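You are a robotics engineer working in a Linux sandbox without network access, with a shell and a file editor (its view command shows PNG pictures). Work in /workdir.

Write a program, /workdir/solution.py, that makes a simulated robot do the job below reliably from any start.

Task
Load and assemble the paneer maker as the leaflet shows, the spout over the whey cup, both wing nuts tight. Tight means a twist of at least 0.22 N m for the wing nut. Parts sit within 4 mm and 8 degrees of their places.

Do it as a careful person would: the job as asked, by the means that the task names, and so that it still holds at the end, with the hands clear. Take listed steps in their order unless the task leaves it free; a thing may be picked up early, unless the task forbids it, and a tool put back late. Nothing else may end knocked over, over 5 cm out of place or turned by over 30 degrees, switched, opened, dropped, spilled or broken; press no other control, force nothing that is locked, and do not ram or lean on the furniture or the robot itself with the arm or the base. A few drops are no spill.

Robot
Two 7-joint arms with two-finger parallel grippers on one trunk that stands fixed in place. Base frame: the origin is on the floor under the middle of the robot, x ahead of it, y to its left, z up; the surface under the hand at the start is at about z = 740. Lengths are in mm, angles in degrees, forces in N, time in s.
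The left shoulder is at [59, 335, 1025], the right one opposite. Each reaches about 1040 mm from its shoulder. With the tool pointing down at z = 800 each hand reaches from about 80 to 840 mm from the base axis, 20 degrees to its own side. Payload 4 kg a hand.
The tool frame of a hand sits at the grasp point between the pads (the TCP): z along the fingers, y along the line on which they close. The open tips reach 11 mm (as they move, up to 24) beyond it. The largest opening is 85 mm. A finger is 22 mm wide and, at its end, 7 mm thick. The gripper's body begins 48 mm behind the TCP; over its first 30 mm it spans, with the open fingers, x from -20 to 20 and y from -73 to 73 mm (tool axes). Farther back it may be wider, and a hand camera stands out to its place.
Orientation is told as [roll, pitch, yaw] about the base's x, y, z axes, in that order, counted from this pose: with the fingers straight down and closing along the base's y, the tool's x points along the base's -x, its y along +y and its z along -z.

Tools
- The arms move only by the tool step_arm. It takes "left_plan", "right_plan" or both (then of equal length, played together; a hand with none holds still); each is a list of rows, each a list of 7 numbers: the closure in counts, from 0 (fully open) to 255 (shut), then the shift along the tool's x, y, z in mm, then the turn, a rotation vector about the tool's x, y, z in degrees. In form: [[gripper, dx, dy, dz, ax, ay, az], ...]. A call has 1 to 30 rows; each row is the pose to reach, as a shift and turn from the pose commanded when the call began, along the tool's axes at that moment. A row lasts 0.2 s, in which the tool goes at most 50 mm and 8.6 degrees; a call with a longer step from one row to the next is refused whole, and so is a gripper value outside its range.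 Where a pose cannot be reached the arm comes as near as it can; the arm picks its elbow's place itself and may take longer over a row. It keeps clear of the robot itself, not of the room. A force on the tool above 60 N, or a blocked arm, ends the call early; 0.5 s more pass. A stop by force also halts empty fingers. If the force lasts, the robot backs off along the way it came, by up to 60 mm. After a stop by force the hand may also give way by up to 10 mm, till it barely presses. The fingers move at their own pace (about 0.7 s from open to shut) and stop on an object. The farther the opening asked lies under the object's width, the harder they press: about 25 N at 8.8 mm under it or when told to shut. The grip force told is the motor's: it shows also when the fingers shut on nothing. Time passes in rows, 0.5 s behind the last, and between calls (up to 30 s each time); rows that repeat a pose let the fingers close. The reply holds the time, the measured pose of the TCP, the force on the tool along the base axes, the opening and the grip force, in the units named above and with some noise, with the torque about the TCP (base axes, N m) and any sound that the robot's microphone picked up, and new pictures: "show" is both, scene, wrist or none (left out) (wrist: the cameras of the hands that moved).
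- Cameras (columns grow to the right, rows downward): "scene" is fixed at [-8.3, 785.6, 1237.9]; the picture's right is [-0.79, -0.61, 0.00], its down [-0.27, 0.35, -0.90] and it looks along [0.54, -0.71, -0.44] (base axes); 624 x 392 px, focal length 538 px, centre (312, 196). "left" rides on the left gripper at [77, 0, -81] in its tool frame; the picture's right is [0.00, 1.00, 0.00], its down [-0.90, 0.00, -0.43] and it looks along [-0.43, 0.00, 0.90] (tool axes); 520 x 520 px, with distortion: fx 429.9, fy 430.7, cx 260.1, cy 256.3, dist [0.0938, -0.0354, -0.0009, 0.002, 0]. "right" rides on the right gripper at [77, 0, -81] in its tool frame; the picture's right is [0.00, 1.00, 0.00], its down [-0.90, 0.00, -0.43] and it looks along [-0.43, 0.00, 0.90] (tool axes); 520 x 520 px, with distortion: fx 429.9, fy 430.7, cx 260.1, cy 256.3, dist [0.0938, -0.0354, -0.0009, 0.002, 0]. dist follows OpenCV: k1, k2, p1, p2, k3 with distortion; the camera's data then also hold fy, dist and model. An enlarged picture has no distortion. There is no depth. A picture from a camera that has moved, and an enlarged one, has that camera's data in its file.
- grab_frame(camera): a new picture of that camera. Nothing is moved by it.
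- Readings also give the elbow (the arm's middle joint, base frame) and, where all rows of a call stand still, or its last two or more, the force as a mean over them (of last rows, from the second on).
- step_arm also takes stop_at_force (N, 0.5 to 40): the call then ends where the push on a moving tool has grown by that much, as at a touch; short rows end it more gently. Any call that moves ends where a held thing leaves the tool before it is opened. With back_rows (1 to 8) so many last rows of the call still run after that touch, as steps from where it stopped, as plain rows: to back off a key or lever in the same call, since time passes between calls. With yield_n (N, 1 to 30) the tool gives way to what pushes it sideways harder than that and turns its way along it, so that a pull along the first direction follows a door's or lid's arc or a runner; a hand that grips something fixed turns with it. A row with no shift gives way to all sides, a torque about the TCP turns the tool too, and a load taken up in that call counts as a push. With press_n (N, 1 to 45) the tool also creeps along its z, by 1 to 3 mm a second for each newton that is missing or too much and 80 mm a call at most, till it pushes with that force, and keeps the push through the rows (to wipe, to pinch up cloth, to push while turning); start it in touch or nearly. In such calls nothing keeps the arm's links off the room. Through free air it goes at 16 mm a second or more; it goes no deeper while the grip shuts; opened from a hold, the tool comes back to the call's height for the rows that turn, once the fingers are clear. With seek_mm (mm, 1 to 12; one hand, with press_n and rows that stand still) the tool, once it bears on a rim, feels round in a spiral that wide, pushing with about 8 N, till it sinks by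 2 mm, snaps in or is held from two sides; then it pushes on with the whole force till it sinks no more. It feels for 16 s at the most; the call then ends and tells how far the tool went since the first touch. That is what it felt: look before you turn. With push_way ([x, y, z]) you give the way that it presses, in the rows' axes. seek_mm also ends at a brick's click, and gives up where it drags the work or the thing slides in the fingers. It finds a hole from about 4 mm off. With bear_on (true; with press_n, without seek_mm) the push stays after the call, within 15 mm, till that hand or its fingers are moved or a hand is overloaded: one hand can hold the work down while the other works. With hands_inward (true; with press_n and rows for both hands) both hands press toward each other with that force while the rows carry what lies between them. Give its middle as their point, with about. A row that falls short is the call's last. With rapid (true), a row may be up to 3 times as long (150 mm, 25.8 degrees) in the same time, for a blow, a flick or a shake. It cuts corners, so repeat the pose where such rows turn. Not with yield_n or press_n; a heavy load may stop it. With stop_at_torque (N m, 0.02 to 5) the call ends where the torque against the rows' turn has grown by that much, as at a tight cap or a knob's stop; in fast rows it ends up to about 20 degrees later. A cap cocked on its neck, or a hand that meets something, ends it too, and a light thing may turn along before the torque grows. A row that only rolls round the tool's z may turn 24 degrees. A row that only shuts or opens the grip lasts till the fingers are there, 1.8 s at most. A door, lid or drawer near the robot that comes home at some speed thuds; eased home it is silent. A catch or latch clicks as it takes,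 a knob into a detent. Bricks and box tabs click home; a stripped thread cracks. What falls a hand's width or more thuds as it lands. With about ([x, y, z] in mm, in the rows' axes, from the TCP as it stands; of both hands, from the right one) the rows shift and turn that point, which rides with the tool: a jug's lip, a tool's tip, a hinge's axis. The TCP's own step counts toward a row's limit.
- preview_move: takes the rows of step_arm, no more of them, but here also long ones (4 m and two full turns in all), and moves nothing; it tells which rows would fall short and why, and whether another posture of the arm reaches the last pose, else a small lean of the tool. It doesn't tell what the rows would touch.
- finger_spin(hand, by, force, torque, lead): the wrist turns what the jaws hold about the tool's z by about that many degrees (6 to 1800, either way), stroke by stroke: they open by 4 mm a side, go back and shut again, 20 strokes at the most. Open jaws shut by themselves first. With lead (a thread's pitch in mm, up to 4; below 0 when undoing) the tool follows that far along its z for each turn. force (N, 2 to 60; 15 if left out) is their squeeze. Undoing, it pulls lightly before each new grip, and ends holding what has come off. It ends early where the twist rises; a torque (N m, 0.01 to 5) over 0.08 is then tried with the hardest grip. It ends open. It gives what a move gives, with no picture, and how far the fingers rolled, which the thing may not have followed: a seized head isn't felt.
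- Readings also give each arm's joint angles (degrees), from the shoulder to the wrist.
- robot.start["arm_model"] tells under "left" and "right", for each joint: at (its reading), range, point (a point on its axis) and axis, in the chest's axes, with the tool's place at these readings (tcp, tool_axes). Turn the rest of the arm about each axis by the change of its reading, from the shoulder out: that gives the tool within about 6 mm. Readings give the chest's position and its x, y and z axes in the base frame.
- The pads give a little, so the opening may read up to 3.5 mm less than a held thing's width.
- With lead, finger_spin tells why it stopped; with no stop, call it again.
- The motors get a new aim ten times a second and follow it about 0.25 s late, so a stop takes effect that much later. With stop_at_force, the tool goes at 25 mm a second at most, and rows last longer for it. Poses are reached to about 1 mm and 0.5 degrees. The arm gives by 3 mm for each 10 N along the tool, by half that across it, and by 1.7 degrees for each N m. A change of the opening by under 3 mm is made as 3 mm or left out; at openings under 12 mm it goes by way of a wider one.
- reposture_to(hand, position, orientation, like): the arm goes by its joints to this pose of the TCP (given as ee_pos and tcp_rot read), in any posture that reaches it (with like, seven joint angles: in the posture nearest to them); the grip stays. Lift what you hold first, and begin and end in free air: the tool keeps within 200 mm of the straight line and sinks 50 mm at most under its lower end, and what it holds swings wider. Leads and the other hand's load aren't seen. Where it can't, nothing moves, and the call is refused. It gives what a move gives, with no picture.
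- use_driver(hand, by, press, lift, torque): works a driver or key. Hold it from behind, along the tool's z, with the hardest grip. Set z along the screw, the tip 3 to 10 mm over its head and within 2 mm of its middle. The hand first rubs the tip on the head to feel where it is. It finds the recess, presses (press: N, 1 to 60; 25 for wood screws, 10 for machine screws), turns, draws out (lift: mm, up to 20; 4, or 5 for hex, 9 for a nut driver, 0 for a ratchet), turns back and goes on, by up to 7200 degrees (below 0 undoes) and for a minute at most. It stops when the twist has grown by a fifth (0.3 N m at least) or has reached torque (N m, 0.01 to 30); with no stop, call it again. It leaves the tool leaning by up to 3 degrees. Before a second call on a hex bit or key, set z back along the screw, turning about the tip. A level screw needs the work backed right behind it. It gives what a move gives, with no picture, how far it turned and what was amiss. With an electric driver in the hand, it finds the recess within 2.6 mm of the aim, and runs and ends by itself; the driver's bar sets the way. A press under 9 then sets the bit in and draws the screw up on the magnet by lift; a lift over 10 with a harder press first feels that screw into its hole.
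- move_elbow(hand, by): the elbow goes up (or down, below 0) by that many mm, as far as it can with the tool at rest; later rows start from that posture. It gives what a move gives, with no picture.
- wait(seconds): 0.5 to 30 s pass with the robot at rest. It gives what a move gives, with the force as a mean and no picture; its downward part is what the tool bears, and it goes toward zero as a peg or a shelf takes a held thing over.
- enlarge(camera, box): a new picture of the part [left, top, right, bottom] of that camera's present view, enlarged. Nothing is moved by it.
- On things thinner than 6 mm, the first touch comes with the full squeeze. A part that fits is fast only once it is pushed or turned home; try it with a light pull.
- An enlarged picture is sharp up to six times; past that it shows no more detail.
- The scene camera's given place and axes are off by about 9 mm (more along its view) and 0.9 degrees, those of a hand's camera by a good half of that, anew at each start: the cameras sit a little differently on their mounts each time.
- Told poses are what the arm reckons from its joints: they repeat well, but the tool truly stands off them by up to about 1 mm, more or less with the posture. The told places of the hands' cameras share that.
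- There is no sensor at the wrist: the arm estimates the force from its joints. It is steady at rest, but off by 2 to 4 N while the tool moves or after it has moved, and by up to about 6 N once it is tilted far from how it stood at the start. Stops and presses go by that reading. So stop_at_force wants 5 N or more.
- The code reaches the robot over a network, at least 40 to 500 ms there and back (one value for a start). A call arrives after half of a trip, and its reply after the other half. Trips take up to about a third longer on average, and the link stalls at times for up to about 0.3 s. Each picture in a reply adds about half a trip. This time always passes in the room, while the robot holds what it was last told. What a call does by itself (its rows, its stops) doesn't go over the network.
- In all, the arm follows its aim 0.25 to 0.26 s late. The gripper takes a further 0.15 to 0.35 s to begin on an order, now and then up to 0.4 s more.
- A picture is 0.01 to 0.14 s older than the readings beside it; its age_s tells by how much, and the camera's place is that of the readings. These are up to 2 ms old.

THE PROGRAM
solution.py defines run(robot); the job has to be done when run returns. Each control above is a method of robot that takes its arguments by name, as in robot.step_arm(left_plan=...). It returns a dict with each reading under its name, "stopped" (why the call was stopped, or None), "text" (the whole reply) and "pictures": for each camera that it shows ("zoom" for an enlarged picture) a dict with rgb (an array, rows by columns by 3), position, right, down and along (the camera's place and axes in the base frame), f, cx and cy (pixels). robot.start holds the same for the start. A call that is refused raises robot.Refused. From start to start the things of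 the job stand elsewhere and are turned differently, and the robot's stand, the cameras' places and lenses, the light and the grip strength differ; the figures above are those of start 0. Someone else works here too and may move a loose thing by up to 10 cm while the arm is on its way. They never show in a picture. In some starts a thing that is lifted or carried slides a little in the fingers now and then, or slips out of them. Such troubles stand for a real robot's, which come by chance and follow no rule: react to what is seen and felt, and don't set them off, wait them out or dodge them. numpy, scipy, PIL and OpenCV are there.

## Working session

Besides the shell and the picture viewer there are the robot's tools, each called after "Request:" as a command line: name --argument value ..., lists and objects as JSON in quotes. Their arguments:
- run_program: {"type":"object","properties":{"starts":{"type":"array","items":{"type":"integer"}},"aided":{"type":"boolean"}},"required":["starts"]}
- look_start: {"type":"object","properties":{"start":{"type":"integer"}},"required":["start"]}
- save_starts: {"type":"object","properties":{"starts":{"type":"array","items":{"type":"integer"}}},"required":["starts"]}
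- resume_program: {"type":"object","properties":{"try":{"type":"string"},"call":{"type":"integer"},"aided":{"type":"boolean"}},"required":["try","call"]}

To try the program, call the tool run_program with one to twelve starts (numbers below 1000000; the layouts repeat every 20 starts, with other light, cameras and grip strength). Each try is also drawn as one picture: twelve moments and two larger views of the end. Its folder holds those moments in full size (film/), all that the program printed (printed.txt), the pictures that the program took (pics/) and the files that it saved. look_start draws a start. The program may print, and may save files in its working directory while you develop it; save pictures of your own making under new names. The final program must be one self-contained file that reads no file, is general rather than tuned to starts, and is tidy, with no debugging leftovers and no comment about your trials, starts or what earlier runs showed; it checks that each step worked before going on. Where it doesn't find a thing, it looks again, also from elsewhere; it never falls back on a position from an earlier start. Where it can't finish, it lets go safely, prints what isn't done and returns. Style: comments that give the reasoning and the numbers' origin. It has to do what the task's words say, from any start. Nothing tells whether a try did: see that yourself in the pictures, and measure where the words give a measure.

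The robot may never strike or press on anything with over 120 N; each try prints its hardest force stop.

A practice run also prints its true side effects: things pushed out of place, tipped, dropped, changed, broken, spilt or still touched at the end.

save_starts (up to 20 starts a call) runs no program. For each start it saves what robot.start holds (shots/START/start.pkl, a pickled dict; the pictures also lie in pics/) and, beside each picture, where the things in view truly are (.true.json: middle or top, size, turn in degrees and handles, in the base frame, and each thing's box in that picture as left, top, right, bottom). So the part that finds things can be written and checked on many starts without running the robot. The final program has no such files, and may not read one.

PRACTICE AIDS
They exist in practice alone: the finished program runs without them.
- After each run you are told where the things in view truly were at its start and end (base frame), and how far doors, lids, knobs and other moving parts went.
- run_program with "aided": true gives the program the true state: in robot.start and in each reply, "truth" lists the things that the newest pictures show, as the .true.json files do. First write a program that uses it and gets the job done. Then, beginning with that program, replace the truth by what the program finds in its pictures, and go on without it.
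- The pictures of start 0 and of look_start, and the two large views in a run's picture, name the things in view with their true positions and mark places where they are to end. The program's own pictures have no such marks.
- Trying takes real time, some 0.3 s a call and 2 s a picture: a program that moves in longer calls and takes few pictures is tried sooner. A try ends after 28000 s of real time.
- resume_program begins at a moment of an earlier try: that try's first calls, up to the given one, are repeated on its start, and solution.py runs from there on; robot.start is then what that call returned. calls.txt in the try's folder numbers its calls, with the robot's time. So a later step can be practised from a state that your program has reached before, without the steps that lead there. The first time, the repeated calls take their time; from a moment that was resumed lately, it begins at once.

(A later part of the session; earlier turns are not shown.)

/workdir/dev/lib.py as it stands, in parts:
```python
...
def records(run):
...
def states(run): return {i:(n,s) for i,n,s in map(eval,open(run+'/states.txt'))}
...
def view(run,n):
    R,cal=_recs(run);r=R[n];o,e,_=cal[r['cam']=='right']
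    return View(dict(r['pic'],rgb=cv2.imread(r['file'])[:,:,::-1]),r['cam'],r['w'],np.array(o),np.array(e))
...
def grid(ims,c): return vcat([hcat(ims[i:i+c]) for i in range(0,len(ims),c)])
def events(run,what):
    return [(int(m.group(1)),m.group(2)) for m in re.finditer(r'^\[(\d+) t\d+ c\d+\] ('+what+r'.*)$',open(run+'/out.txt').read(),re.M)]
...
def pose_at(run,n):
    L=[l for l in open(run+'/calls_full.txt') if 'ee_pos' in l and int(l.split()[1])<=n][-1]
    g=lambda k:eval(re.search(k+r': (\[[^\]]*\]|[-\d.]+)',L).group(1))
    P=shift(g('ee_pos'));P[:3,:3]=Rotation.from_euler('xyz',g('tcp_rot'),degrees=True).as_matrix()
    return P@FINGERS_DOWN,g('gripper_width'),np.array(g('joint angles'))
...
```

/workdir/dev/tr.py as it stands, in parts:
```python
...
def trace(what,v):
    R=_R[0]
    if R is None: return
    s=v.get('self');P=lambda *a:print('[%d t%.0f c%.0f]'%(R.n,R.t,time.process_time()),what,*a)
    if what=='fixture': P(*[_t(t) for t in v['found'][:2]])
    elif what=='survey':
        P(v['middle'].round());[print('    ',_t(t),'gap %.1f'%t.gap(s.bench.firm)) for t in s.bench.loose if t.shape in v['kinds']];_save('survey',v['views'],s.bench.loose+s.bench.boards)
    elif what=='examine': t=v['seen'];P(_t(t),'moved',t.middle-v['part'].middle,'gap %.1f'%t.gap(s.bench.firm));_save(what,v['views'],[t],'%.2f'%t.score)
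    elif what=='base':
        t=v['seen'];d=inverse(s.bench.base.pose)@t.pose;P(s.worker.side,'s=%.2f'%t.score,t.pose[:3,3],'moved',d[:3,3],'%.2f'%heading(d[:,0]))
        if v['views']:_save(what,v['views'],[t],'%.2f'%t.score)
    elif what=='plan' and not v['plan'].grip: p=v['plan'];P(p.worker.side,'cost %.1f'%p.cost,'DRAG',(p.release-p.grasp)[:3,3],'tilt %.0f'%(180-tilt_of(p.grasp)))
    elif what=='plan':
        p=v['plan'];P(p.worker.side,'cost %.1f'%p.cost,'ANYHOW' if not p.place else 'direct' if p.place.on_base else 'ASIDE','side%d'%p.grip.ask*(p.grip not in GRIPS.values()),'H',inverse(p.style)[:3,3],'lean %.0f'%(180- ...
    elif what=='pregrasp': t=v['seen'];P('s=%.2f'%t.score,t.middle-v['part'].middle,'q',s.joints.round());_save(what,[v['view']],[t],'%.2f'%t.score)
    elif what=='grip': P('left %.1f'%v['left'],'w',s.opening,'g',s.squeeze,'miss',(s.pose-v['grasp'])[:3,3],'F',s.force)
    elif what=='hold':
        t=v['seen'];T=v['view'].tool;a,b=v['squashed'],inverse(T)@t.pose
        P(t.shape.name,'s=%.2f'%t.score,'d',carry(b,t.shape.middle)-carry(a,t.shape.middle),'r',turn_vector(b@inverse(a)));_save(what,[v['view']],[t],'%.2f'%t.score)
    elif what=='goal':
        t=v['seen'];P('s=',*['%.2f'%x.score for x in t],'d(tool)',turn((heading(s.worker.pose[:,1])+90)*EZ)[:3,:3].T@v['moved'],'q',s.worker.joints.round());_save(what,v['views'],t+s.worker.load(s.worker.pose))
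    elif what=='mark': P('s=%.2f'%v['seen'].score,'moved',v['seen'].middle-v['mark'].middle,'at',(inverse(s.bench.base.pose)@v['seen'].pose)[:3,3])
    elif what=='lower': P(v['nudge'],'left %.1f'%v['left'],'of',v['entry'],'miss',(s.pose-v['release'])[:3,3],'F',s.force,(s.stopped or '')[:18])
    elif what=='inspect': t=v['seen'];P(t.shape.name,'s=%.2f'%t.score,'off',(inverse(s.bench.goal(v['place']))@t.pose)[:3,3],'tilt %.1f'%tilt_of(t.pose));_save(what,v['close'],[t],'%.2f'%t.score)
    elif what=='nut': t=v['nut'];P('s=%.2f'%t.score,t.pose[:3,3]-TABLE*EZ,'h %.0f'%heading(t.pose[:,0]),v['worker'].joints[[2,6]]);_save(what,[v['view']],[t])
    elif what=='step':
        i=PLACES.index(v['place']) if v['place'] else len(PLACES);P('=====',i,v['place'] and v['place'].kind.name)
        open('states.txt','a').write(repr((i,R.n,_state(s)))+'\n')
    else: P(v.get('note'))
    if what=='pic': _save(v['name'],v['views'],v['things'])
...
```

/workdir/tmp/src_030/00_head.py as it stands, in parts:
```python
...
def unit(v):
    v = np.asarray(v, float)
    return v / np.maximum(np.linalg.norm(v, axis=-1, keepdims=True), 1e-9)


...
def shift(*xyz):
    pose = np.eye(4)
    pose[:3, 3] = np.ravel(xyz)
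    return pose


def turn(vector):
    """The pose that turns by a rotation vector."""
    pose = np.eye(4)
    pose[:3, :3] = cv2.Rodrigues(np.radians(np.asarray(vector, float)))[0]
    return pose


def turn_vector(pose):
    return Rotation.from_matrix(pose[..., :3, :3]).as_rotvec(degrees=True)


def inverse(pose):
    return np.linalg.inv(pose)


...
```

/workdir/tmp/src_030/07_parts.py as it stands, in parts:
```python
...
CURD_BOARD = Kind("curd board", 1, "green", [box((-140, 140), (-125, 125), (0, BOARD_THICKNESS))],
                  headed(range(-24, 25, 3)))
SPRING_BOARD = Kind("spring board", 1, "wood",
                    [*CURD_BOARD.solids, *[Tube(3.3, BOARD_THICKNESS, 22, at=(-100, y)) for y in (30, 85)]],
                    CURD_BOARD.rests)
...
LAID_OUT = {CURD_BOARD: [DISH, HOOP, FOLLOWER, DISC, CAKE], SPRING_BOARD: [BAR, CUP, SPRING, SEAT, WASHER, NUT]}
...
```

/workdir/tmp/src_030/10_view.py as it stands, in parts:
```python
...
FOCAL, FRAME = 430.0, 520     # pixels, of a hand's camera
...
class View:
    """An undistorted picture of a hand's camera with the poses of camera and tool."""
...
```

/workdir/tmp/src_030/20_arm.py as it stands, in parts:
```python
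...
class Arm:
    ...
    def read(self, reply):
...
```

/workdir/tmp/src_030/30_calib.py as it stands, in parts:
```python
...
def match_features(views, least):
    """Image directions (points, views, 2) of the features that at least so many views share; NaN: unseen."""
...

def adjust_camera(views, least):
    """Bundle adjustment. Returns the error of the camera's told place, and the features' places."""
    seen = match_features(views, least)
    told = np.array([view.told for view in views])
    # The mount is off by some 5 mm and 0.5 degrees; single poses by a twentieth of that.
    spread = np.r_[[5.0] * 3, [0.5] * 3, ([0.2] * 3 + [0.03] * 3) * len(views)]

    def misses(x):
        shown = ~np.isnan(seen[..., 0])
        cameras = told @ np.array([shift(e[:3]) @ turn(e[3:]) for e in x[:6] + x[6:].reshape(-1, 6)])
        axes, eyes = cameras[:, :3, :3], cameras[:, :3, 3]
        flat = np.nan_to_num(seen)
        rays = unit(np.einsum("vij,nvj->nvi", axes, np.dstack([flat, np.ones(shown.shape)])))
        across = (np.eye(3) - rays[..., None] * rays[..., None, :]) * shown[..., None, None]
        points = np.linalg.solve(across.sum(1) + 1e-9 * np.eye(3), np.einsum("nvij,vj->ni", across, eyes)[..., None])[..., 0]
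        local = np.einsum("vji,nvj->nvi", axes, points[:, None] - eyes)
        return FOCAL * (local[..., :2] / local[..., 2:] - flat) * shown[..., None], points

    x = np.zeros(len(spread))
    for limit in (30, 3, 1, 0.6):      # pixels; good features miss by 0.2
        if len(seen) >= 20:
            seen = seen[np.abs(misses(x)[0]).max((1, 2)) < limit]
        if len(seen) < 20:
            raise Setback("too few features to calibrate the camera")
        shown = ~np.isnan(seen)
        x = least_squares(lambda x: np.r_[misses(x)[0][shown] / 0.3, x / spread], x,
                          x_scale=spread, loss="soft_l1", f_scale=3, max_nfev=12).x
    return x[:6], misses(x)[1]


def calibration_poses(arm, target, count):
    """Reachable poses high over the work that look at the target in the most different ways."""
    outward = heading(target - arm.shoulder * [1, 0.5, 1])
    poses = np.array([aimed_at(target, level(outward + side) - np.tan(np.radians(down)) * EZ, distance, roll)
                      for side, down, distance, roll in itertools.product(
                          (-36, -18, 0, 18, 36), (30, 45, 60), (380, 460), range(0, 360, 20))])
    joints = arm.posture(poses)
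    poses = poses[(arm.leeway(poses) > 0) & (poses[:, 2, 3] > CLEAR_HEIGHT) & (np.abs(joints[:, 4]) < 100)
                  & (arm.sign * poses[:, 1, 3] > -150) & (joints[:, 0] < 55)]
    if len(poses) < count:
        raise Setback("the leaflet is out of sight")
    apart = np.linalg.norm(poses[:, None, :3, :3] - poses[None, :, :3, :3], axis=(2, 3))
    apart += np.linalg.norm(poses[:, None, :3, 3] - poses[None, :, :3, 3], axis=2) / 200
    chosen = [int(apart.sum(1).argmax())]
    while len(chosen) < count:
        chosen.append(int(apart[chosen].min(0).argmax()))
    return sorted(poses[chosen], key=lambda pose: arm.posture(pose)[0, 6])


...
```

```bash
cd /workdir && sed -n '/===== 0/,$p' runs/034_start84/out.txt | cut -c1-170 | head -90
```

```text
[71 t179 c28] step ===== 0 whey cup
[75 t198 c28] base right s=0.37 [640.26  73.69 740.  ] moved [-5.32  0.14  0.  ] 0.11
[75 t198 c28] mark s=0.55 moved [-0.39  0.1   0.12] at [ -0.39 -57.9   20.12]
[75 t198 c28] mark s=0.45 moved [ 0.48 -0.24  1.26] at [ 0.48 24.76 51.26]
[79 t205 c29] examine whey cup s=0.75 [ 634.3 -278.6  766.9] tilt 0 moved [0.56 3.77 2.44] gap 4.7
[79 t205 c29] plan right cost 0.1 direct  H [-0.   0.  32.8] lean 0 tilts 0 0 sweep 6.0
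[82 t210 c29] pregrasp s=0.66 [-0.02 -0.1  -0.02] q [ 6. 48.  2. 74. -2. 58.  5.]
[84 t216 c29] grip left 0.0 w 39.4 g 28.3 miss [2.53 0.75 0.55] F [ 1.  -0.7  2.7]
[87 t223 c29] hold whey cup s=0.82 d [ 5.9  -0.03 -0.35] r [-0.03 -0.08  0.04]
[87 t223 c29] goal s= 0.11 d(tool) [-0.61 -0.98  0.02] q [ 28.  63. -10.  43.   9.  74.  33.]
[91 t229 c29] base right s=0.31 [641.6   71.92 740.  ] moved [ 1.37 -1.75 -0.  ] -0.06
[91 t229 c29] mark s=0.52 moved [-0.43  0.48  1.95] at [ 0.05 25.24 53.22]
[93 t233 c30] hold whey cup s=0.81 d [ 0.03  0.01 -0.  ] r [ 0.01  0.03 -0.  ]
[93 t233 c30] goal s= 0.26 d(tool) [-1.15  0.57  0.07] q [27. 62. -8. 44.  8. 73. 34.]
[95 t238 c30] lower (0, 0) left 8.8 of 4 miss [1.99 1.22 8.77] F [1.  1.4 0.6] stopped in row 7 (
[96 t240 c30] lower (-1, 0) left 8.8 of 4 miss [ 0.29 -1.28  9.07] F [0.5 0.4 2.6] stopped in row 6 (
[97 t242 c30] lower (1, 0) left 9.2 of 4 miss [-0.11  1.02  9.47] F [-0.3 -0.1  2.4] stopped in row 8 (
[98 t245 c30] lower (0, 1) left 8.8 of 4 miss [ 1.09 -0.68  9.07] F [0.1 1.5 2.4] stopped in row 8 (
[99 t247 c30] lower (0, -1) left 9.5 of 4 miss [-1.01  1.02  9.77] F [0.7 1.1 0.7] stopped in row 8 (
[100 t249 c30] lower (-1, -1) left 9.1 of 4 miss [-1.01 -0.98  9.37] F [-0.3  0.9  2.6] stopped in row 7 (
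[101 t252 c30] lower (-1, 1) left 9.0 of 4 miss [ 0.29 -0.48  9.27] F [0.5 1.  2. ] stopped in row 8 (
[102 t254 c30] lower (1, 1) left 8.9 of 4 miss [0.59 0.12 9.17] F [0.7 1.4 3. ] stopped in row 7 (
[103 t257 c30] lower (1, -1) left 9.0 of 4 miss [-0.01  1.42  9.27] F [1.2 0.9 1.4] stopped in row 9 (
[104 t259 c30] lower (2, 0) left 8.8 of 4 miss [0.19 1.02 9.07] F [-0.4  0.   1.8] stopped in row 7 (
[105 t262 c30] lower (-2, 0) left 8.9 of 4 miss [-0.41 -1.28  9.17] F [0.6 1.1 2.3] stopped in row 8 (
[110 t270 c30] base right s=0.37 [640.39  73.98 740.  ] moved [-1.29  2.07  0.  ] -0.20
[110 t270 c30] mark s=0.55 moved [ 0.69 -1.47  0.28] at [ 0.76 23.78 53.5 ]
[112 t275 c30] hold whey cup s=0.76 d [-0.46 -0.06 -0.04] r [ 0.34 -2.45  0.04]
[112 t275 c30] goal s= 0.13 d(tool) [-0.24  0.42 -0.  ] q [28. 62. -9. 45.  8. 73. 33.]
[114 t279 c30] lower (0, 0) left 9.2 of 4 miss [1.6  0.71 9.32] F [0.5 0.  3.1] stopped in row 7 (
[115 t282 c30] lower (-1, 0) left 8.9 of 4 miss [ 0.9  -1.29  9.12] F [0.7 0.  1.7] stopped in row 8 (
[116 t284 c30] lower (1, 0) left 9.1 of 4 miss [0.1  0.81 9.42] F [0.7 0.8 1.9] stopped in row 7 (
[117 t286 c30] lower (0, 1) left 9.1 of 4 miss [ 0.8  -0.19  9.42] F [1.  0.9 1.9] stopped in row 8 (
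[118 t289 c30] lower (0, -1) left 8.8 of 4 miss [-0.9   0.61  9.12] F [0.3 0.2 2.1] stopped in row 8 (
[119 t292 c30] lower (-1, -1) left 8.9 of 4 miss [-0.9  -0.59  9.22] F [1.  0.1 1.9] stopped in row 8 (
[120 t294 c30] lower (-1, 1) left 9.0 of 4 miss [ 0.1  -1.19  9.32] F [ 0.5 -0.6  2. ] stopped in row 8 (
[121 t297 c30] lower (1, 1) left 8.9 of 4 miss [1.4  0.51 9.22] F [ 1.7 -0.3  1.4] stopped in row 8 (
[122 t299 c30] lower (1, -1) left 8.9 of 4 miss [-0.8   1.21  9.22] F [ 1.6 -1.1  1.4] stopped in row 7 (
[123 t302 c30] lower (2, 0) left 9.0 of 4 miss [0.5  1.51 9.32] F [0.7 0.1 1.4] stopped in row 8 (
[124 t304 c30] lower (-2, 0) left 8.8 of 4 miss [-0.1  -1.39  9.12] F [-0.2  0.4  1.4] stopped in row 8 (
[129 t312 c30] base right s=0.34 [641.64  72.45 740.  ] moved [ 1.27 -1.5   0.  ] 0.74
[129 t312 c30] mark s=0.54 moved [-0.51  0.41  0.13] at [ 0.25 24.19 53.63]
Trying again: the whey cup does not go into its place.
[131 t316 c30] hold whey cup s=0.67 d [-0.28 -0.04 -0.04] r [ 0.34 -0.89  0.04]
[133 t320 c30] lower (0, 0) left 4.7 of 2 miss [1.34 0.6  4.79] F [0.6 0.5 1.5] stopped in row 6 (
[134 t323 c30] lower (-1, 0) left 4.6 of 2 miss [-0.26 -0.6   4.89] F [0.6 0.7 1.6] stopped in row 6 (
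[135 t325 c31] lower (1, 0) left 4.9 of 2 miss [0.34 1.   5.09] F [-0.2 -0.3  1.1] stopped in row 6 (
[136 t327 c31] lower (0, 1) left 4.6 of 2 miss [ 0.44 -0.8   4.89] F [1.  0.9 1.6] stopped in row 7 (
[137 t330 c31] lower (0, -1) left 4.5 of 2 miss [-0.86  0.3   4.79] F [1.1 0.2 0.9] stopped in row 6 (
[138 t332 c31] lower (-1, -1) left 4.4 of 2 miss [-0.76 -0.1   4.69] F [0.8 0.5 1.9] stopped in row 6 (
[139 t334 c31] lower (-1, 1) left 0.0 of 2 miss [-0.56 -0.6   4.59] F [-1.3 -0.3  8. ] 
[145 t344 c31] elbow (np.float64(94.29627964365454), array([-24.1,  34.9, -32. , 107.3, -19. ,  22.2,  43.6]))
[148 t348 c31] examine whey cup s=0.65 [ 601.1 -173.7  766.8] tilt 0 moved [-5.68 -2.1   4.5 ] gap 4.5
[148 t348 c31] plan right cost 0.1 direct  H [-0.   0.  32.8] lean 0 tilts 0 0 sweep 6.0
[151 t354 c31] pregrasp s=0.70 [-0.39 -0.07 -0.01] q [ 32.  48.  29.  79. -25.  59.  15.]
[153 t360 c31] grip left 0.0 w 40.6 g 32.2 miss [1.46 0.18 0.4 ] F [0.9 0.3 3.3]
[156 t366 c31] hold whey cup s=0.79 d [ 6.1  -0.02 -0.79] r [-0.24 -0.05  0.1 ]
[156 t366 c31] goal s= 0.16 d(tool) [-0.66  0.36  0.03] q [ 36.  63.  19.  44. -18.  75.  44.]
[158 t371 c31] lower (0, 0) left 7.6 of 4 miss [1.92 1.13 7.56] F [3.2 1.1 4. ] stopped in row 7 (
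[159 t374 c31] lower (-1, 0) left 7.5 of 4 miss [ 0.32 -1.27  7.76] F [3.5 0.1 1.9] stopped in row 8 (
[160 t376 c31] lower (1, 0) left 7.7 of 4 miss [ 1.02 -0.17  7.96] F [ 3.3 -1.4  2.3] stopped in row 8 (
[161 t378 c31] lower (0, 1) left 9.5 of 4 miss [-0.78  1.03  9.56] F [ 1.2 -0.2  2. ] stopped in row 7 (
[162 t381 c31] lower (0, -1) left 7.5 of 4 miss [ 0.52 -0.57  7.66] F [2.9 0.6 2.7] stopped in row 9 (
[163 t383 c31] lower (-1, -1) left 10.2 of 4 miss [-3.38  0.73 10.16] F [1.9 0.4 2.2] stopped in row 7 (
[164 t386 c31] lower (-1, 1) left 7.4 of 4 miss [ 1.42 -1.17  7.66] F [ 1.7 -0.5  3.4] stopped in row 9 (
[165 t389 c31] lower (1, 1) left 7.4 of 4 miss [ 1.22 -0.07  7.66] F [1.6 0.5 1.8] stopped in row 8 (
[166 t391 c31] lower (1, -1) left 8.5 of 4 miss [0.02 0.63 8.76] F [ 2.6 -0.1  2.9] stopped in row 7 (
[167 t394 c31] lower (2, 0) left 7.2 of 4 miss [1.62 0.93 7.46] F [ 2.8 -1.6  2.8] stopped in row 9 (
[168 t396 c31] lower (-2, 0) left 10.3 of 4 miss [-3.38  0.03 10.06] F [ 1.9 -1.   1.6] stopped in row 6 (
[173 t404 c32] base right s=0.36 [643.47  71.98 740.  ] moved [ 1.83 -0.47 -0.  ] -0.44
[173 t404 c32] mark s=0.51 moved [-1.56  0.44 -0.11] at [-1.32 24.61 53.52]
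[175 t409 c32] hold whey cup s=0.73 d [-1.7  -0.1  -0.94] r [  1.11 -10.27   0.35]
[175 t409 c32] goal s= 0.16 d(tool) [ 0.04  0.7  -0.  ] q [ 35.  63.  15.  45. -14.  74.  43.]
[177 t414 c32] lower (0, 0) left 5.2 of 4 miss [1.68 1.46 4.95] F [0.6 0.8 8.1] it fell short
[178 t416 c32] lower (-1, 0) left 5.0 of 4 miss [0.88 1.06 4.85] F [1.8 1.2 2.4] stopped in row 6 (
[179 t418 c32] lower (1, 0) left 4.5 of 4 miss [0.98 1.16 4.75] F [ 1.6 -0.2  1.9] stopped in row 6 (
[180 t420 c32] lower (0, 1) left 0.0 of 4 miss [0.58 1.06 4.75] F [1.5 2.2 6.1] 
[189 t432 c32] base right s=0.25 [642.57  72.43 740.  ] moved [-0.9   0.43 -0.  ] -0.27
[189 t432 c32] mark s=0.31 moved [-0.45 -0.29  0.63] at [ -0.83 -58.2   20.75]
[189 t432 c32] mark s=0.51 moved [ 0.01  0.16 -0.33] at [-1.32 24.77 53.19]
[189 t432 c32] inspect whey cup s=0.70 off [-1.94 -0.96  4.07] tilt 0.0
[195 t440 c33] base right s=0.24 [640.94  71.7  740.  ] moved [-1.62 -0.76  0.  ] 0.00
[195 t440 c33] mark s=0.33 moved [-0.56  0.42  0.39] at [ -1.39 -57.78  21.14]
[195 t440 c33] mark s=0.46 moved [1.42 0.21 0.42] at [ 0.1  25.   53.61]
[195 t440 c33] inspect whey cup s=0.67 off [ 0.32 -0.53  4.44] tilt 0.0
[201 t447 c33] base right s=0.24 [641.2  71.6 740. ] moved [ 0.25 -0.1   0.  ] 0.07
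[201 t447 c33] mark s=0.52 moved [ 0.    0.09 -0.11] at [ 0.1  25.09 53.5 ]
[201 t447 c33] inspect whey cup s=0.73 off [-0.07 -0.5   4.12] tilt 0.0
Trying again: the whey cup does not sit right.
[205 t453 c34] examine whey cup s=0.72 [638.7  13.2 778.8] tilt 0 moved [-2.98 -1.09  4.01] gap 1.1
```

```bash
cd /workdir && export OMP_NUM_THREADS=1 OPENBLAS_NUM_THREADS=1 && cat > tmp/q2.py <<'E'
exec(open('/workdir/dev/lib.py').read())
def calviews(run,side):
    R=[r for r in records(run) if r['cam']==side][:12]
    V=[View(dict(r['pic'],rgb=cv2.imread(r['file'])[:,:,::-1]),r['cam'],r['w'],np.zeros(3),np.zeros(6)) for r in R]
    out=[]
    for v in V:
        if v.pose[2,2]<-0.98 and len(out)>2: break
        out.append(v)
    return out
if __name__=='__main__':
  for run in sorted(glob.glob('/workdir/runs/034_start*')):
    for side in('left','right'):
        V=calviews(run,side)
        seen=match_features(V,3)
        e,p=adjust_camera(V,3)
        print(run[-2:],side,len(V),len(seen),len(p),(~np.isnan(seen[...,0])).sum(0),e)
  V=calviews('/workdir/runs/034_start84','right')
  cv2.imwrite('tmp/m.png',grid([cv2.resize(v.rgb[:,:,::-1],(300,300)) for v in V],4))
E
python tmp/q2.py
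```

```text
80 left 8 686 496 [483 469 454 391 308 327 359 384] [ -3.14  -6.87 -13.18   0.01   0.07   0.06]
80 right 8 353 231 [163 218 171 199 212 217 139 215] [ 4.61 -4.17 12.85 -0.86  0.46 -0.03]
81 left 8 467 328 [319 313 292 232 227 208 275 250] [-4.45  3.4   2.59  0.03 -0.72  0.04]
81 right 8 512 339 [208 303 315 266 267 300 280 223] [-4.13  2.6  -0.43 -0.09 -0.14  0.08]
84 left 8 466 321 [273 276 260 252 255 242 289 268] [-4.19  0.15 -6.18  0.35 -0.46 -0.19]
84 right 8 633 452 [215 234 439 351 377 385 438 348] [  4.    -1.86 -18.15   0.     0.37   0.01]
87 left 8 592 399 [404 398 407 260 310 263 290 317] [-2.57  0.24 23.91 -0.41  0.28  0.11]
87 right 8 500 343 [192 233 335 247 300 269 340 259] [-1.78 -1.83  6.16  0.34 -0.31  0.83]
88 left 8 586 399 [373 410 380 268 363 246 348 258] [ 5.58  2.2  15.62  0.28  0.44 -0.42]
88 right 8 574 395 [306 368 355 397 289 327 232 353] [-1.52 -4.23  1.55  0.04  0.15 -0.08]
90 left 8 453 327 [255 283 280 265 216 271 286 196] [ 0.69  3.38 -1.79 -0.29 -0.07 -0.33]
90 right 8 508 340 [252 258 296 240 297 330 277 264] [ -0.32  -2.33 -11.89  -0.08  -0.47   0.65]
91 left 8 547 391 [306 369 291 318 282 312 293 341] [-1.01  0.2   3.85  0.12 -0.24  0.57]
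91 right 8 550 367 [272 313 302 337 319 217 345 328] [-2.56  3.12 12.52  0.26 -0.13  0.28]
93 left 8 670 507 [329 369 445 358 443 436 332 360] [ 0.62  6.27 -0.55  0.39  0.45 -0.23]
93 right 8 777 546 [422 437 427 437 447 480 424 432] [ 3.01 -5.12  5.49 -0.42 -0.41  0.3 ]
94 left 8 493 339 [310 323 296 285 229 261 278 311] [ 0.44  1.91 14.06  0.08  0.17 -0.1 ]
94 right 8 515 363 [228 251 318 273 320 271 276 261] [-3.99 -3.52  7.51  0.38  0.08  0.08]
99 left 8 510 364 [293 333 289 306 279 302 253 287] [ 0.84 -2.5  10.88 -0.05  0.21  0.14]
99 right 8 768 574 [407 482 381 492 540 441 371 359] [-4.91  0.17 -7.7  -0.27 -0.03  0.08]
```

View /workdir/tmp/m.png

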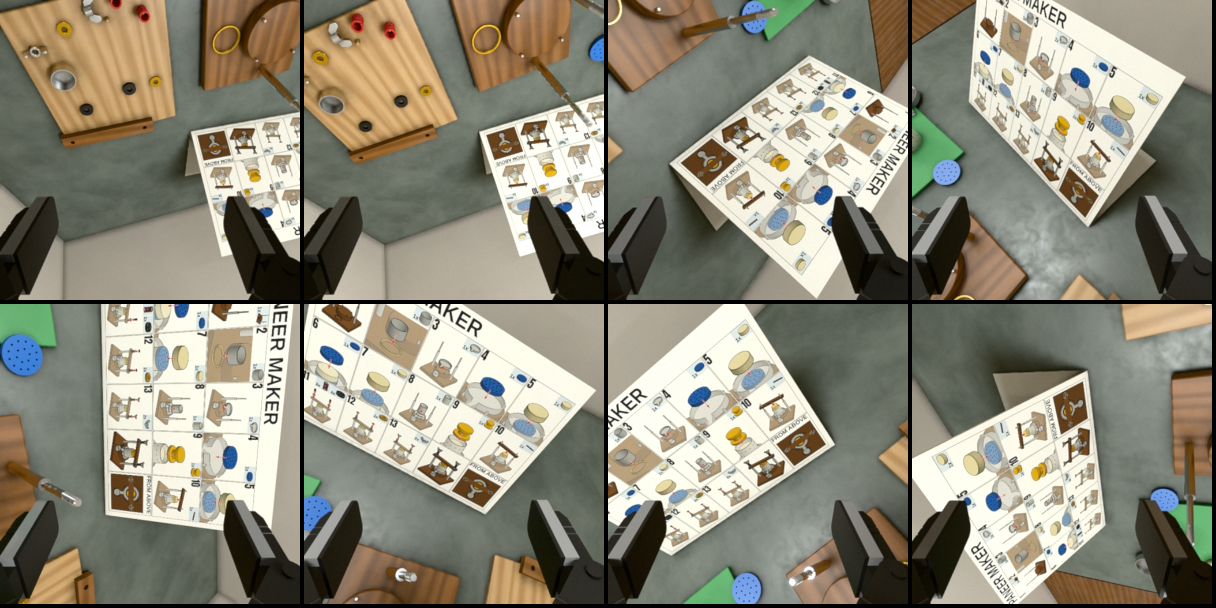

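```bash
cd /workdir && export OMP_NUM_THREADS=1 OPENBLAS_NUM_THREADS=1 && cat > tmp/q3.py <<'E'
__name__='x'
exec(open('/workdir/tmp/q2.py').read())
import inspect
src=open('/workdir/src/30_calib.py').read()
a=src.index('def adjust_camera');b=src.index('def calibration_poses')
s=src[a:b].replace('def adjust_camera(views, least):','def adj(views, seen, SP, N=12):').replace('    seen = match_features(views, least)\n','').replace('[5.0] * 3','SP').replace('max_nfev=12).x','max_nfev=N)\n        J=x.jac;x=x.x').replace('return x[:6], misses(x)[1]','return x[:6], np.sqrt(np.diag(np.linalg.inv(J.T@J)))[:6]')
exec(s)
for run in sorted(glob.glob('/workdir/runs/03[04]_start*')):
    ex=events(run,'examine')
    for side in('left','right'):
        V=calviews(run,side);seen=match_features(V,3)
        e,sd=adj(V,seen,[5,5,5]);e2,sd2=adj(V,seen,[4,4,15])
        names=[k.name for k in LAID_OUT[CURD_BOARD if side=='left' else SPRING_BOARD]]
        g=[float(l.split()[-1]) for n,l in ex if any(k in l for k in names)]
        print(run[-11:],side[0],'z %.1f -> %.1f'%(e[2],e2[2]),'sd',sd2[:3],'gap %.1f'%np.median(g or [np.nan]))
E
python tmp/q3.py
```

```text
030_start62 l z -2.6 -> -2.7 sd [0.12 0.13 0.6 ] gap -0.5
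030_start62 r z -6.1 -> -6.3 sd [0.12 0.11 1.  ] gap -0.4
030_start63 l z 0.1 -> 0.1 sd [0.13 0.12 0.73] gap -0.4
030_start63 r z 7.1 -> 7.2 sd [0.12 0.11 0.64] gap -0.3
030_start64 l z 6.8 -> 6.8 sd [0.17 0.15 0.48] gap -0.9
030_start64 r z 6.7 -> 6.8 sd [0.15 0.14 0.75] gap -0.6
030_start65 l z -2.9 -> -3.0 sd [0.15 0.14 0.91] gap -0.5
030_start65 r z 4.7 -> 4.8 sd [0.15 0.14 0.81] gap -0.4
030_start66 l z 11.5 -> 11.6 sd [0.15 0.14 0.54] gap -0.5
030_start66 r z 6.3 -> 6.3 sd [0.14 0.15 0.55] gap -0.7
030_start69 l z -2.0 -> -2.0 sd [0.15 0.17 0.83] gap 0.1
030_start69 r z 5.5 -> 5.7 sd [0.14 0.14 1.03] gap -0.7
030_start70 l z 6.1 -> 6.2 sd [0.13 0.13 0.52] gap -1.2
030_start70 r z -3.2 -> -3.3 sd [0.15 0.14 0.7 ] gap -0.9
030_start75 l z 15.0 -> 15.2 sd [0.14 0.14 0.78] gap 0.2
030_start75 r z -0.3 -> -0.3 sd [0.16 0.15 0.78] gap 0.5
030_start77 l z -7.1 -> -7.2 sd [0.11 0.12 0.77] gap -0.4
030_start77 r z 1.6 -> 1.7 sd [0.14 0.14 0.74] gap -0.2
030_start78 l z 6.1 -> 6.2 sd [0.14 0.12 0.51] gap -0.5
030_start78 r z -1.6 -> -1.7 sd [0.18 0.17 0.74] gap -0.8
034_start80 l z -13.2 -> -13.7 sd [0.13 0.13 1.19] gap 0.2
034_start80 r z 12.9 -> 13.0 sd [0.15 0.14 0.61] gap -0.1
034_start81 l z 2.6 -> 2.7 sd [0.14 0.14 1.21] gap -0.4
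034_start81 r z -0.4 -> -0.4 sd [0.14 0.14 0.62] gap -0.6
034_start84 l z -6.2 -> -6.2 sd [0.16 0.14 0.46] gap nan
034_start84 r z -18.2 -> -18.3 sd [0.15 0.15 0.59] gap 2.8
034_start87 l z 23.9 -> 24.0 sd [0.15 0.13 0.52] gap -0.9
034_start87 r z 6.2 -> 6.3 sd [0.17 0.16 0.81] gap -2.5
034_start88 l z 15.6 -> 15.8 sd [0.14 0.12 0.78] gap -0.8
034_start88 r z 1.5 -> 1.6 sd [0.14 0.13 0.93] gap -0.5
034_start90 l z -1.8 -> -1.8 sd [0.15 0.14 0.61] gap nan
034_start90 r z -11.9 -> -12.1 sd [0.16 0.15 0.77] gap nan
034_start91 l z 3.8 -> 4.0 sd [0.14 0.14 0.96] gap -1.3
034_start91 r z 12.5 -> 12.7 sd [0.13 0.13 0.8 ] gap -0.2
034_start93 l z -0.6 -> -0.6 sd [0.12 0.13 0.71] gap -1.0
034_start93 r z 5.5 -> 5.6 sd [0.12 0.12 0.69] gap 0.1
034_start94 l z 14.1 -> 14.3 sd [0.14 0.14 0.89] gap -0.3
034_start94 r z 7.5 -> 7.6 sd [0.14 0.13 0.71] gap -0.3
034_start99 l z 10.9 -> 11.1 sd [0.13 0.13 0.81] gap -0.3
034_start99 r z -7.7 -> -7.8 sd [0.13 0.12 0.71] gap -0.4
```

```bash
cd /workdir && export OMP_NUM_THREADS=1 OPENBLAS_NUM_THREADS=1 && cat > tmp/q4.py <<'E'
__name__='x'
exec(open('/workdir/tmp/q2.py').read())
def adj(views,seen,sf=1e-4,sc=1e-3,sp=(0.2,0.03),sk=1e-5):
    told = np.array([view.told for view in views])
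    spread = np.r_[[5,5,15], [0.5] * 3, sf,sc,sc,sk, ([sp[0]] * 3 + [sp[1]] * 3) * len(views)]
    def misses(x):
        shown = ~np.isnan(seen[..., 0])
        cameras = told @ np.array([shift(e[:3]) @ turn(e[3:]) for e in x[:6] + x[10:].reshape(-1, 6)])
        axes, eyes = cameras[:, :3, :3], cameras[:, :3, 3]
        flat = np.nan_to_num(seen)*(1+x[6]/100)+x[7:9]/430
        flat=flat*(1+x[9]*(flat**2).sum(-1,keepdims=True))
        rays = unit(np.einsum("vij,nvj->nvi", axes, np.dstack([flat, np.ones(shown.shape)])))
        across = (np.eye(3) - rays[..., None] * rays[..., None, :]) * shown[..., None, None]
        points = np.linalg.solve(across.sum(1) + 1e-9 * np.eye(3), np.einsum("nvij,vj->ni", across, eyes)[..., None])[..., 0]
        local = np.einsum("vji,nvj->nvi", axes, points[:, None] - eyes)
        return FOCAL * (local[..., :2] / local[..., 2:] - flat) * shown[..., None], points
    x = np.zeros(len(spread))
    for limit in (30, 3, 1, 0.6):
        seen = seen[np.abs(misses(x)[0]).max((1, 2)) < limit]
        shown = ~np.isnan(seen)
        r = least_squares(lambda x: np.r_[misses(x)[0][shown] / 0.3, x / spread], x, x_scale=spread, loss="soft_l1", f_scale=3, max_nfev=12);x=r.x
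    return x,np.sqrt(np.diag(np.linalg.inv(r.jac.T@r.jac))),misses(x)[0][shown].std(),len(seen)
if len(sys.argv)>1:
  for a in sys.argv[1:]:
    r,side=a.split(':');run='/workdir/runs/'+r
    V=calviews(run,side);seen=match_features(V,3)
    print(a,'offset',np.array(states(run)[0][1]['cal'][side=='right'][0]),'f',[round(v.focal,1) for v in V][:2],V[0].centre)
    x,sd,res,n=adj(V,seen);print(x[:10],'res %.3f'%res,n);print(x[10:].reshape(-1,6))
    x,sd,res,n=adj(V,seen,sf=2);print('f',x[:10],sd[[2,6]],'res %.3f'%res,n)
    x,sd,res,n=adj(V,seen,sf=2,sc=5,sk=.05);print('fck',x[:10],sd[[2,6]],'res %.3f'%res,n)
    print([ (v.pose[:3,2]).round(2) for v in V])
E
python tmp/q4.py 034_start84:right 034_start87:right 034_start99:right; sed -n 175,211p src/20_arm.py
```

```text
034_start84:right offset [ 4.17  0.53 -5.18] f [442.0, 442.0] [260.4 255.5]
[  4.    -1.86 -18.29   0.     0.37   0.01  -0.     0.    -0.    -0.  ] res 0.179 452
[[-0.03  0.02 -0.04  0.    0.    0.  ]
 [ 0.09 -0.03 -0.02  0.    0.02 -0.  ]
 [-0.   -0.01 -0.06  0.01  0.01 -0.02]
 [-0.03 -0.09 -0.11  0.01  0.    0.03]
 [-0.01 -0.08  0.14 -0.   -0.01  0.01]
 [ 0.02  0.12  0.13 -0.   -0.01 -0.02]
 [-0.04  0.02  0.19 -0.   -0.   -0.  ]
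 [ 0.    0.04 -0.24 -0.01 -0.01  0.  ]]
f [  4.    -1.86 -18.64  -0.     0.38  -0.    -0.09   0.    -0.    -0.  ] [0.75 0.15] res 0.178 450
fck [  3.91  -1.7  -19.77  -0.06   0.41  -0.04  -0.39  -0.19  -0.56  -0.  ] [0.95 0.18] res 0.177 449
[array([ 0.75,  0.03, -0.66]), array([ 0.74, -0.1 , -0.66]), array([ 0.59,  0.39, -0.71]), array([ 0.31,  0.39, -0.87]), array([ 0.66, -0.25, -0.71]), array([ 0.47, -0.18, -0.87]), array([ 0.48,  0.13, -0.87]), array([ 0.45,  0.55, -0.71])]
034_start87:right offset [-1.13 -0.5  -0.21] f [442.0, 442.0] [260.4 255.5]
[-1.78 -1.83  6.29  0.34 -0.31  0.83  0.   -0.   -0.   -0.  ] res 0.181 343
[[ 0.05 -0.06  0.05  0.   -0.    0.01]
 [-0.15 -0.06  0.02  0.01 -0.03 -0.03]
 [ 0.34 -0.11 -0.28  0.05  0.02 -0.07]
 [-0.03 -0.08 -0.34  0.   -0.01 -0.04]
 [-0.36  0.11  0.33 -0.06 -0.02  0.  ]
 [ 0.2   0.34 -0.09 -0.06  0.05  0.08]
 [ 0.11 -0.32  0.29  0.15 -0.02  0.07]
 [-0.17  0.21  0.02 -0.04  0.02 -0.  ]]
f [-1.76 -1.82  6.33  0.35 -0.32  0.83  0.01 -0.   -0.   -0.  ] [0.87 0.15] res 0.180 341
fck [-1.7  -1.7   6.44  0.32 -0.29  0.84 -0.02 -0.23 -0.33 -0.  ] [0.89 0.17] res 0.182 345
[array([ 0.75,  0.03, -0.66]), array([ 0.74, -0.1 , -0.66]), array([ 0.45,  0.22, -0.86]), array([ 0.62, -0.33, -0.71]), array([ 0.36,  0.35, -0.86]), array([ 0.44, -0.24, -0.87]), array([ 0.64,  0.31, -0.71]), array([ 0.51,  0.49, -0.71])]
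034_start99:right offset [ 0.48 -0.09 -0.31] f [442.0, 442.0] [260.4 255.5]
[-4.91  0.17 -7.82 -0.27 -0.03  0.08 -0.    0.    0.   -0.  ] res 0.169 574
[[-0.01 -0.01  0.12 -0.01 -0.    0.02]
 [-0.07  0.01  0.06  0.01 -0.02  0.01]
 [ 0.   -0.07 -0.06  0.01  0.02  0.01]
 [-0.01 -0.09 -0.26 -0.   -0.01 -0.03]
 [ 0.16  0.03 -0.09  0.01  0.02  0.01]
 [ 0.03  0.07 -0.08 -0.03  0.    0.  ]
 [ 0.04  0.03  0.09  0.01  0.   -0.01]
 [-0.15  0.03  0.2  -0.   -0.01 -0.01]]
f [-4.91  0.18 -8.13 -0.27 -0.03  0.06 -0.22  0.    0.   -0.  ] [0.73 0.12] res 0.169 573
fck [-4.92  0.11 -7.87 -0.26 -0.04  0.07 -0.16  0.12  0.19 -0.  ] [0.74 0.13] res 0.169 573
[array([ 0.75,  0.03, -0.66]), array([ 0.74, -0.1 , -0.66]), array([ 0.36,  0.35, -0.87]), array([ 0.62, -0.33, -0.71]), array([ 0.7 , -0.12, -0.71]), array([ 0.44, -0.23, -0.86]), array([ 0.44,  0.22, -0.87]), array([ 0.51,  0.49, -0.71])]
            self.send(np.zeros((1, 6)))

    def reposture(self, pose):
        """Go by the joints to the elbow-up posture at this pose. Returns False if the robot finds no way."""
        angles = Rotation.from_matrix((pose @ FINGERS_DOWN)[:3, :3]).as_euler("xyz", degrees=True)
        try:
            self.read(self.robot.reposture_to(hand=self.side, position=pose[:3, 3].tolist(),
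                                              orientation=angles.tolist(), like=self.posture(pose)[0].tolist()))
        except self.robot.Refused:
            return False
        self.aim = self.pose if self.stopped else pose
        return not self.stopped

    def picture(self, middle, half):
        """A square cut of the camera's view. Always an enlarged picture, as these have no distortion."""
        middle = np.clip(middle, half, FRAME - half)
        box = [int(round(v)) for v in (*(middle - half), *(middle + half))]
        picture = self.robot.enlarge(camera=self.side, box=box)["pictures"]["zoom"]
        view = View(picture, self.side, self.opening, self.camera_offset, self.camera_error)
        self.pose = view.tool      # newer than the last move's reading
        self.trim_aim()
        return view

    def look(self, things=(), margin=0.0):
        """A picture of the whole view, or of some things with a margin (mm) round them."""
        if not things:
            return self.picture(np.zeros(2), FRAME // 2)
        camera = self.pose @ MOUNT @ shift(self.camera_error[:3]) @ turn(self.camera_error[3:])
        local = carry(inverse(camera), np.vstack([thing.skin for thing in things]))
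        scale = FOCAL / np.maximum(local[:, 2:], 1.0)
        low, high = (FRAME / 2 + end(scale * (local[:, :2] + out), 0) for end, out in ((np.min, -margin), (np.max, margin)))
        return self.picture(np.round((low + high) / 2),
                            int(np.clip(max(high - low) / 2, FRAME / 12, FRAME / 2)))      # sharp up to six times

    def look_in_quarters(self):
        """The whole view as four overlapping pictures, for things of a fingernail's size."""
        return [self.picture(np.array(corner), int(0.29 * FRAME)) for corner in itertools.product((0, FRAME), repeat=2)]
```

```bash
cd /workdir && export OMP_NUM_THREADS=1 OPENBLAS_NUM_THREADS=1 && cat > tmp/q1.py <<'E'
__name__='x'
exec(open('/workdir/tmp/q2.py').read())
for run,side in (('/workdir/runs/034_start84','right'),('/workdir/runs/034_start87','right'),('/workdir/runs/034_start99','right')):
    R=[r for r in records(run) if r['cam']==side][:8]
    for r,v in zip(R,calviews(run,side)):
        P,w,q=pose_at(run,r['n'])
        print(r['n'],v.tool[:3,3]-P[:3,3],turn_vector(v.tool@inverse(P)),q)
    print()
E
python tmp/q1.py; sed -n 95,175p src/20_arm.py
```

```text
31 [ 5.4  -0.15 -4.34] [ 0.01 -0.03 -0.11] [ 12.3   5.5  -4.1  92.4  -0.8  57.3 153. ]
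33 [ 5.68 -0.49 -4.13] [-0.01  0.05 -0.06] [ 31.3  11.7  -2.6  85.   12.4  61.  121.5]
35 [ 4.37  2.12 -4.93] [-0.02 -0.03 -0.02] [  2.8  47.9  -2.4  45.  -39.5  71.5 153.5]
37 [ 2.54  1.74 -6.34] [-0.07 -0.04 -0.05] [  6.7  39.2   0.6  64.6 -52.5  41.   62.3]
39 [ 4.7  -1.86 -5.23] [-0.01  0.06 -0.03] [42.9 40.9 -0.4 60.4 31.3 40.8 30. ]
41 [ 3.56 -1.35 -5.66] [-0.03 -0.04 -0.08] [ 45.7  49.2   1.3  41.6  41.1  55.6 -33.6]
43 [ 3.43  0.8  -5.58] [-0.05  0.02 -0.04] [ 43.9  48.2   2.7  40.9  40.9  64.9 -97.4]
45 [ 3.66  3.42 -5.24] [-0.12  0.02 -0.06] [  16.6   49.6   -2.    28.8   -0.3   76.2 -122.3]

31 [-1.14 -0.57 -0.51] [ 0.03 -0.07  0.04] [ 10.    5.6  -6.7  92.3  -0.5  57.3 152.5]
33 [-0.77 -0.24 -0.32] [ 0.07 -0.05  0.12] [ 32.9  11.6  -0.3  85.   11.3  60.8 122.1]
35 [-1.71 -1.15 -0.35] [ 0.05 -0.09  0.11] [ -2.   30.8   0.3  72.4 -49.1  55.4 109.3]
37 [-0.96 -0.53 -0.39] [ 0.09 -0.02  0.11] [37.6 43.1  1.2 40.9 14.1 74.4 87.2]
39 [-1.24 -0.55  0.38] [-0.   -0.08  0.15] [  7.8  21.2  -1.3  90.  -28.4  20.5   8.7]
41 [-1.03 -0.39 -0.34] [ 0.09 -0.1   0.16] [ 47.5  39.4   2.   61.5  52.6  59.  -63. ]
43 [-1.33 -0.15 -0.46] [ 0.01 -0.06  0.09] [  34.7   19.8    1.   101.9   67.5   33.7 -155.1]
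45 [-0.83 -0.43  0.31] [-0.01 -0.09  0.11] [  -1.    49.9   -1.4   26.2  -21.    95.1 -159.6]

31 [ 0.56 -0.17 -0.19] [0.03 0.11 0.01] [ 10.7   5.6  -6.   92.2  -0.4  57.4 152.4]
33 [ 0.76 -0.19 -0.23] [0.04 0.02 0.07] [ 33.3  11.6  -0.1  84.9  11.5  61.  122.3]
35 [ 0.22 -0.23 -0.67] [0.07 0.07 0.09] [ -9.   36.   -1.8  74.4 -56.2  62.1 116.8]
37 [ 0.67 -0.05  0.11] [0.09 0.13 0.09] [ 41.9  43.    1.2  33.   15.5  91.6 103.2]
39 [ 0.25 -0.45 -0.62] [0.08 0.1  0.05] [ 38.9   8.7  -0.8 118.3  99.1  18.2 -59.2]
41 [ 0.51 -0.24 -0.55] [0.04 0.06 0.08] [ 52.5  30.6   1.   72.2  55.3  62.4 -68.9]
43 [ 0.23  0.52 -0.03] [0.05 0.06 0.08] [  34.7   36.3    2.6   56.9   26.9   70.  -125. ]
45 [ 0.61  0.11 -0.34] [0.07 0.1  0.14] [  -1.6   35.    -0.1   49.3  -22.2   88.  -155.1]

                    np.matmul, initial=shift(SHOULDER))))
                axes = np.einsum("nij,nj->ni", frames[:-1, :3, :3], JOINT_AXES)
                rates = np.hstack([np.radians(np.cross(axes, (frames[-1] - frames[:-1])[:, :3, 3])), axes])
                miss = np.r_[(wanted - frames[-1])[:3, 3], turn_vector(wanted @ inverse(frames[-1]))]
                joints += rates @ np.linalg.solve(rates.T @ rates + 0.01 * np.eye(6), miss)
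            places.append(frames[3, :3, 3])
        return carry(self.mirror, places)

    def free_rows(self, poses):
        """How many of the poses leave the elbow clear of the wall. If none does, the elbow is raised first."""
        for _ in range(4):
            now, *gaps = self.wall.distance(self.elbows([self.aim, *poses]))
            count = np.argmin([gap > min(ELBOW_GIRTH, now - 1) for gap in gaps] + [False])
            if count:
                return count
            trace("elbow", dict(note=(now, self.joints)))
            with contextlib.suppress(self.robot.Refused):
                self.read(self.robot.move_elbow(hand=self.side, by=100))
        raise Setback("the elbow would touch the wall")

    def strain(self, poses):
        """A cost for each pose: an upright hand and joints far from their ends are best."""
        leeway = self.leeway(poses)
        tilt = np.degrees(np.arccos(np.clip(-poses[..., 2, 2], -1, 1)))
        cost = 2.5 * ramp(leeway, 20, 0) + (tilt / 40) ** 2 + (self.posture(poses)[:, 6] / 300) ** 2
        return np.where(leeway > 0, cost, np.inf)

    def forearm(self, pose):
        around, lift, _, elbow = self.posture(pose)[0, :4]
        return Thing(FOREARM_SHAPE, shift(carry(pose, -WRIST_TO_TCP * EZ))
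                     @ turn(-self.sign * around * EZ) @ turn((lift + elbow) * EY))

    def way(self, start, end, step):
        """The straight way, rolling round the side that the last joint allows; None if there is none."""
        for extra_roll in (0, -360, 360):
            poses = between(start, end, step, extra_roll=extra_roll)
            if self.leeway(poses).min() > -4 and np.abs(np.diff(self.posture([start] + poses), axis=0)).max() < 60:
                return poses
        return None

    def send(self, rows, **options):
        """One call of step_arm, with rows of shift and turn."""
        plan = np.column_stack([np.full(len(rows), self.closure), rows]).round(3).tolist()
        try:
            reply = self.read(self.robot.step_arm(**{self.side + "_plan": plan}, **options))
        except self.robot.Refused as why:
            raise Setback(f"the robot refused a move: {why}") from None
        self.aim = self.aim @ shift(rows[-1][:3]) @ turn(rows[-1][3:])
        if not self.stopped and ("out of reach" in reply["text"] or length((self.aim - self.pose)[:3, 3]) > 5):
            self.stopped = "it fell short"
        if self.stopped:
            self.aim = self.pose
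        self.trim_aim()

    def play(self, poses, **options):
        """Go through the poses. Returns False if the robot stopped on the way."""
        while poses:
            count = self.free_rows(poses[:23])     # 23 rows stay under a half turn
            steps, poses = inverse(self.aim) @ np.array(poses[:count]), poses[count:]
            self.send(np.hstack([steps[:, :3, 3], turn_vector(steps)]), **options)
            if self.stopped:
                return False
        return True

    def move(self, pose, step, **options):
        return self.play(between(self.aim, pose, step), **options)

    def roll(self, angle, step, **options):
        """Turn about the tool's z alone. Returns the torque that is then felt against a clockwise turn."""
        angles = spaced(0, angle or 1e-3, step)[1:]
        while len(angles):
            count = self.free_rows([self.aim @ turn(angle * EZ) for angle in angles])
            self.send(np.outer(angles[:count], [0, 0, 0, 0, 0, 1]), **options)
            angles = [] if self.stopped else angles[count:] - angles[count - 1]
        return -self.torque @ self.pose[:3, 2]

    def set_opening(self, width):
        closure = float(np.clip(round(255 * (1 - width / FULL_OPENING)), 0, 255))
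        if closure != self.closure:
            self.closure = closure
            self.send(np.zeros((1, 6)))
```

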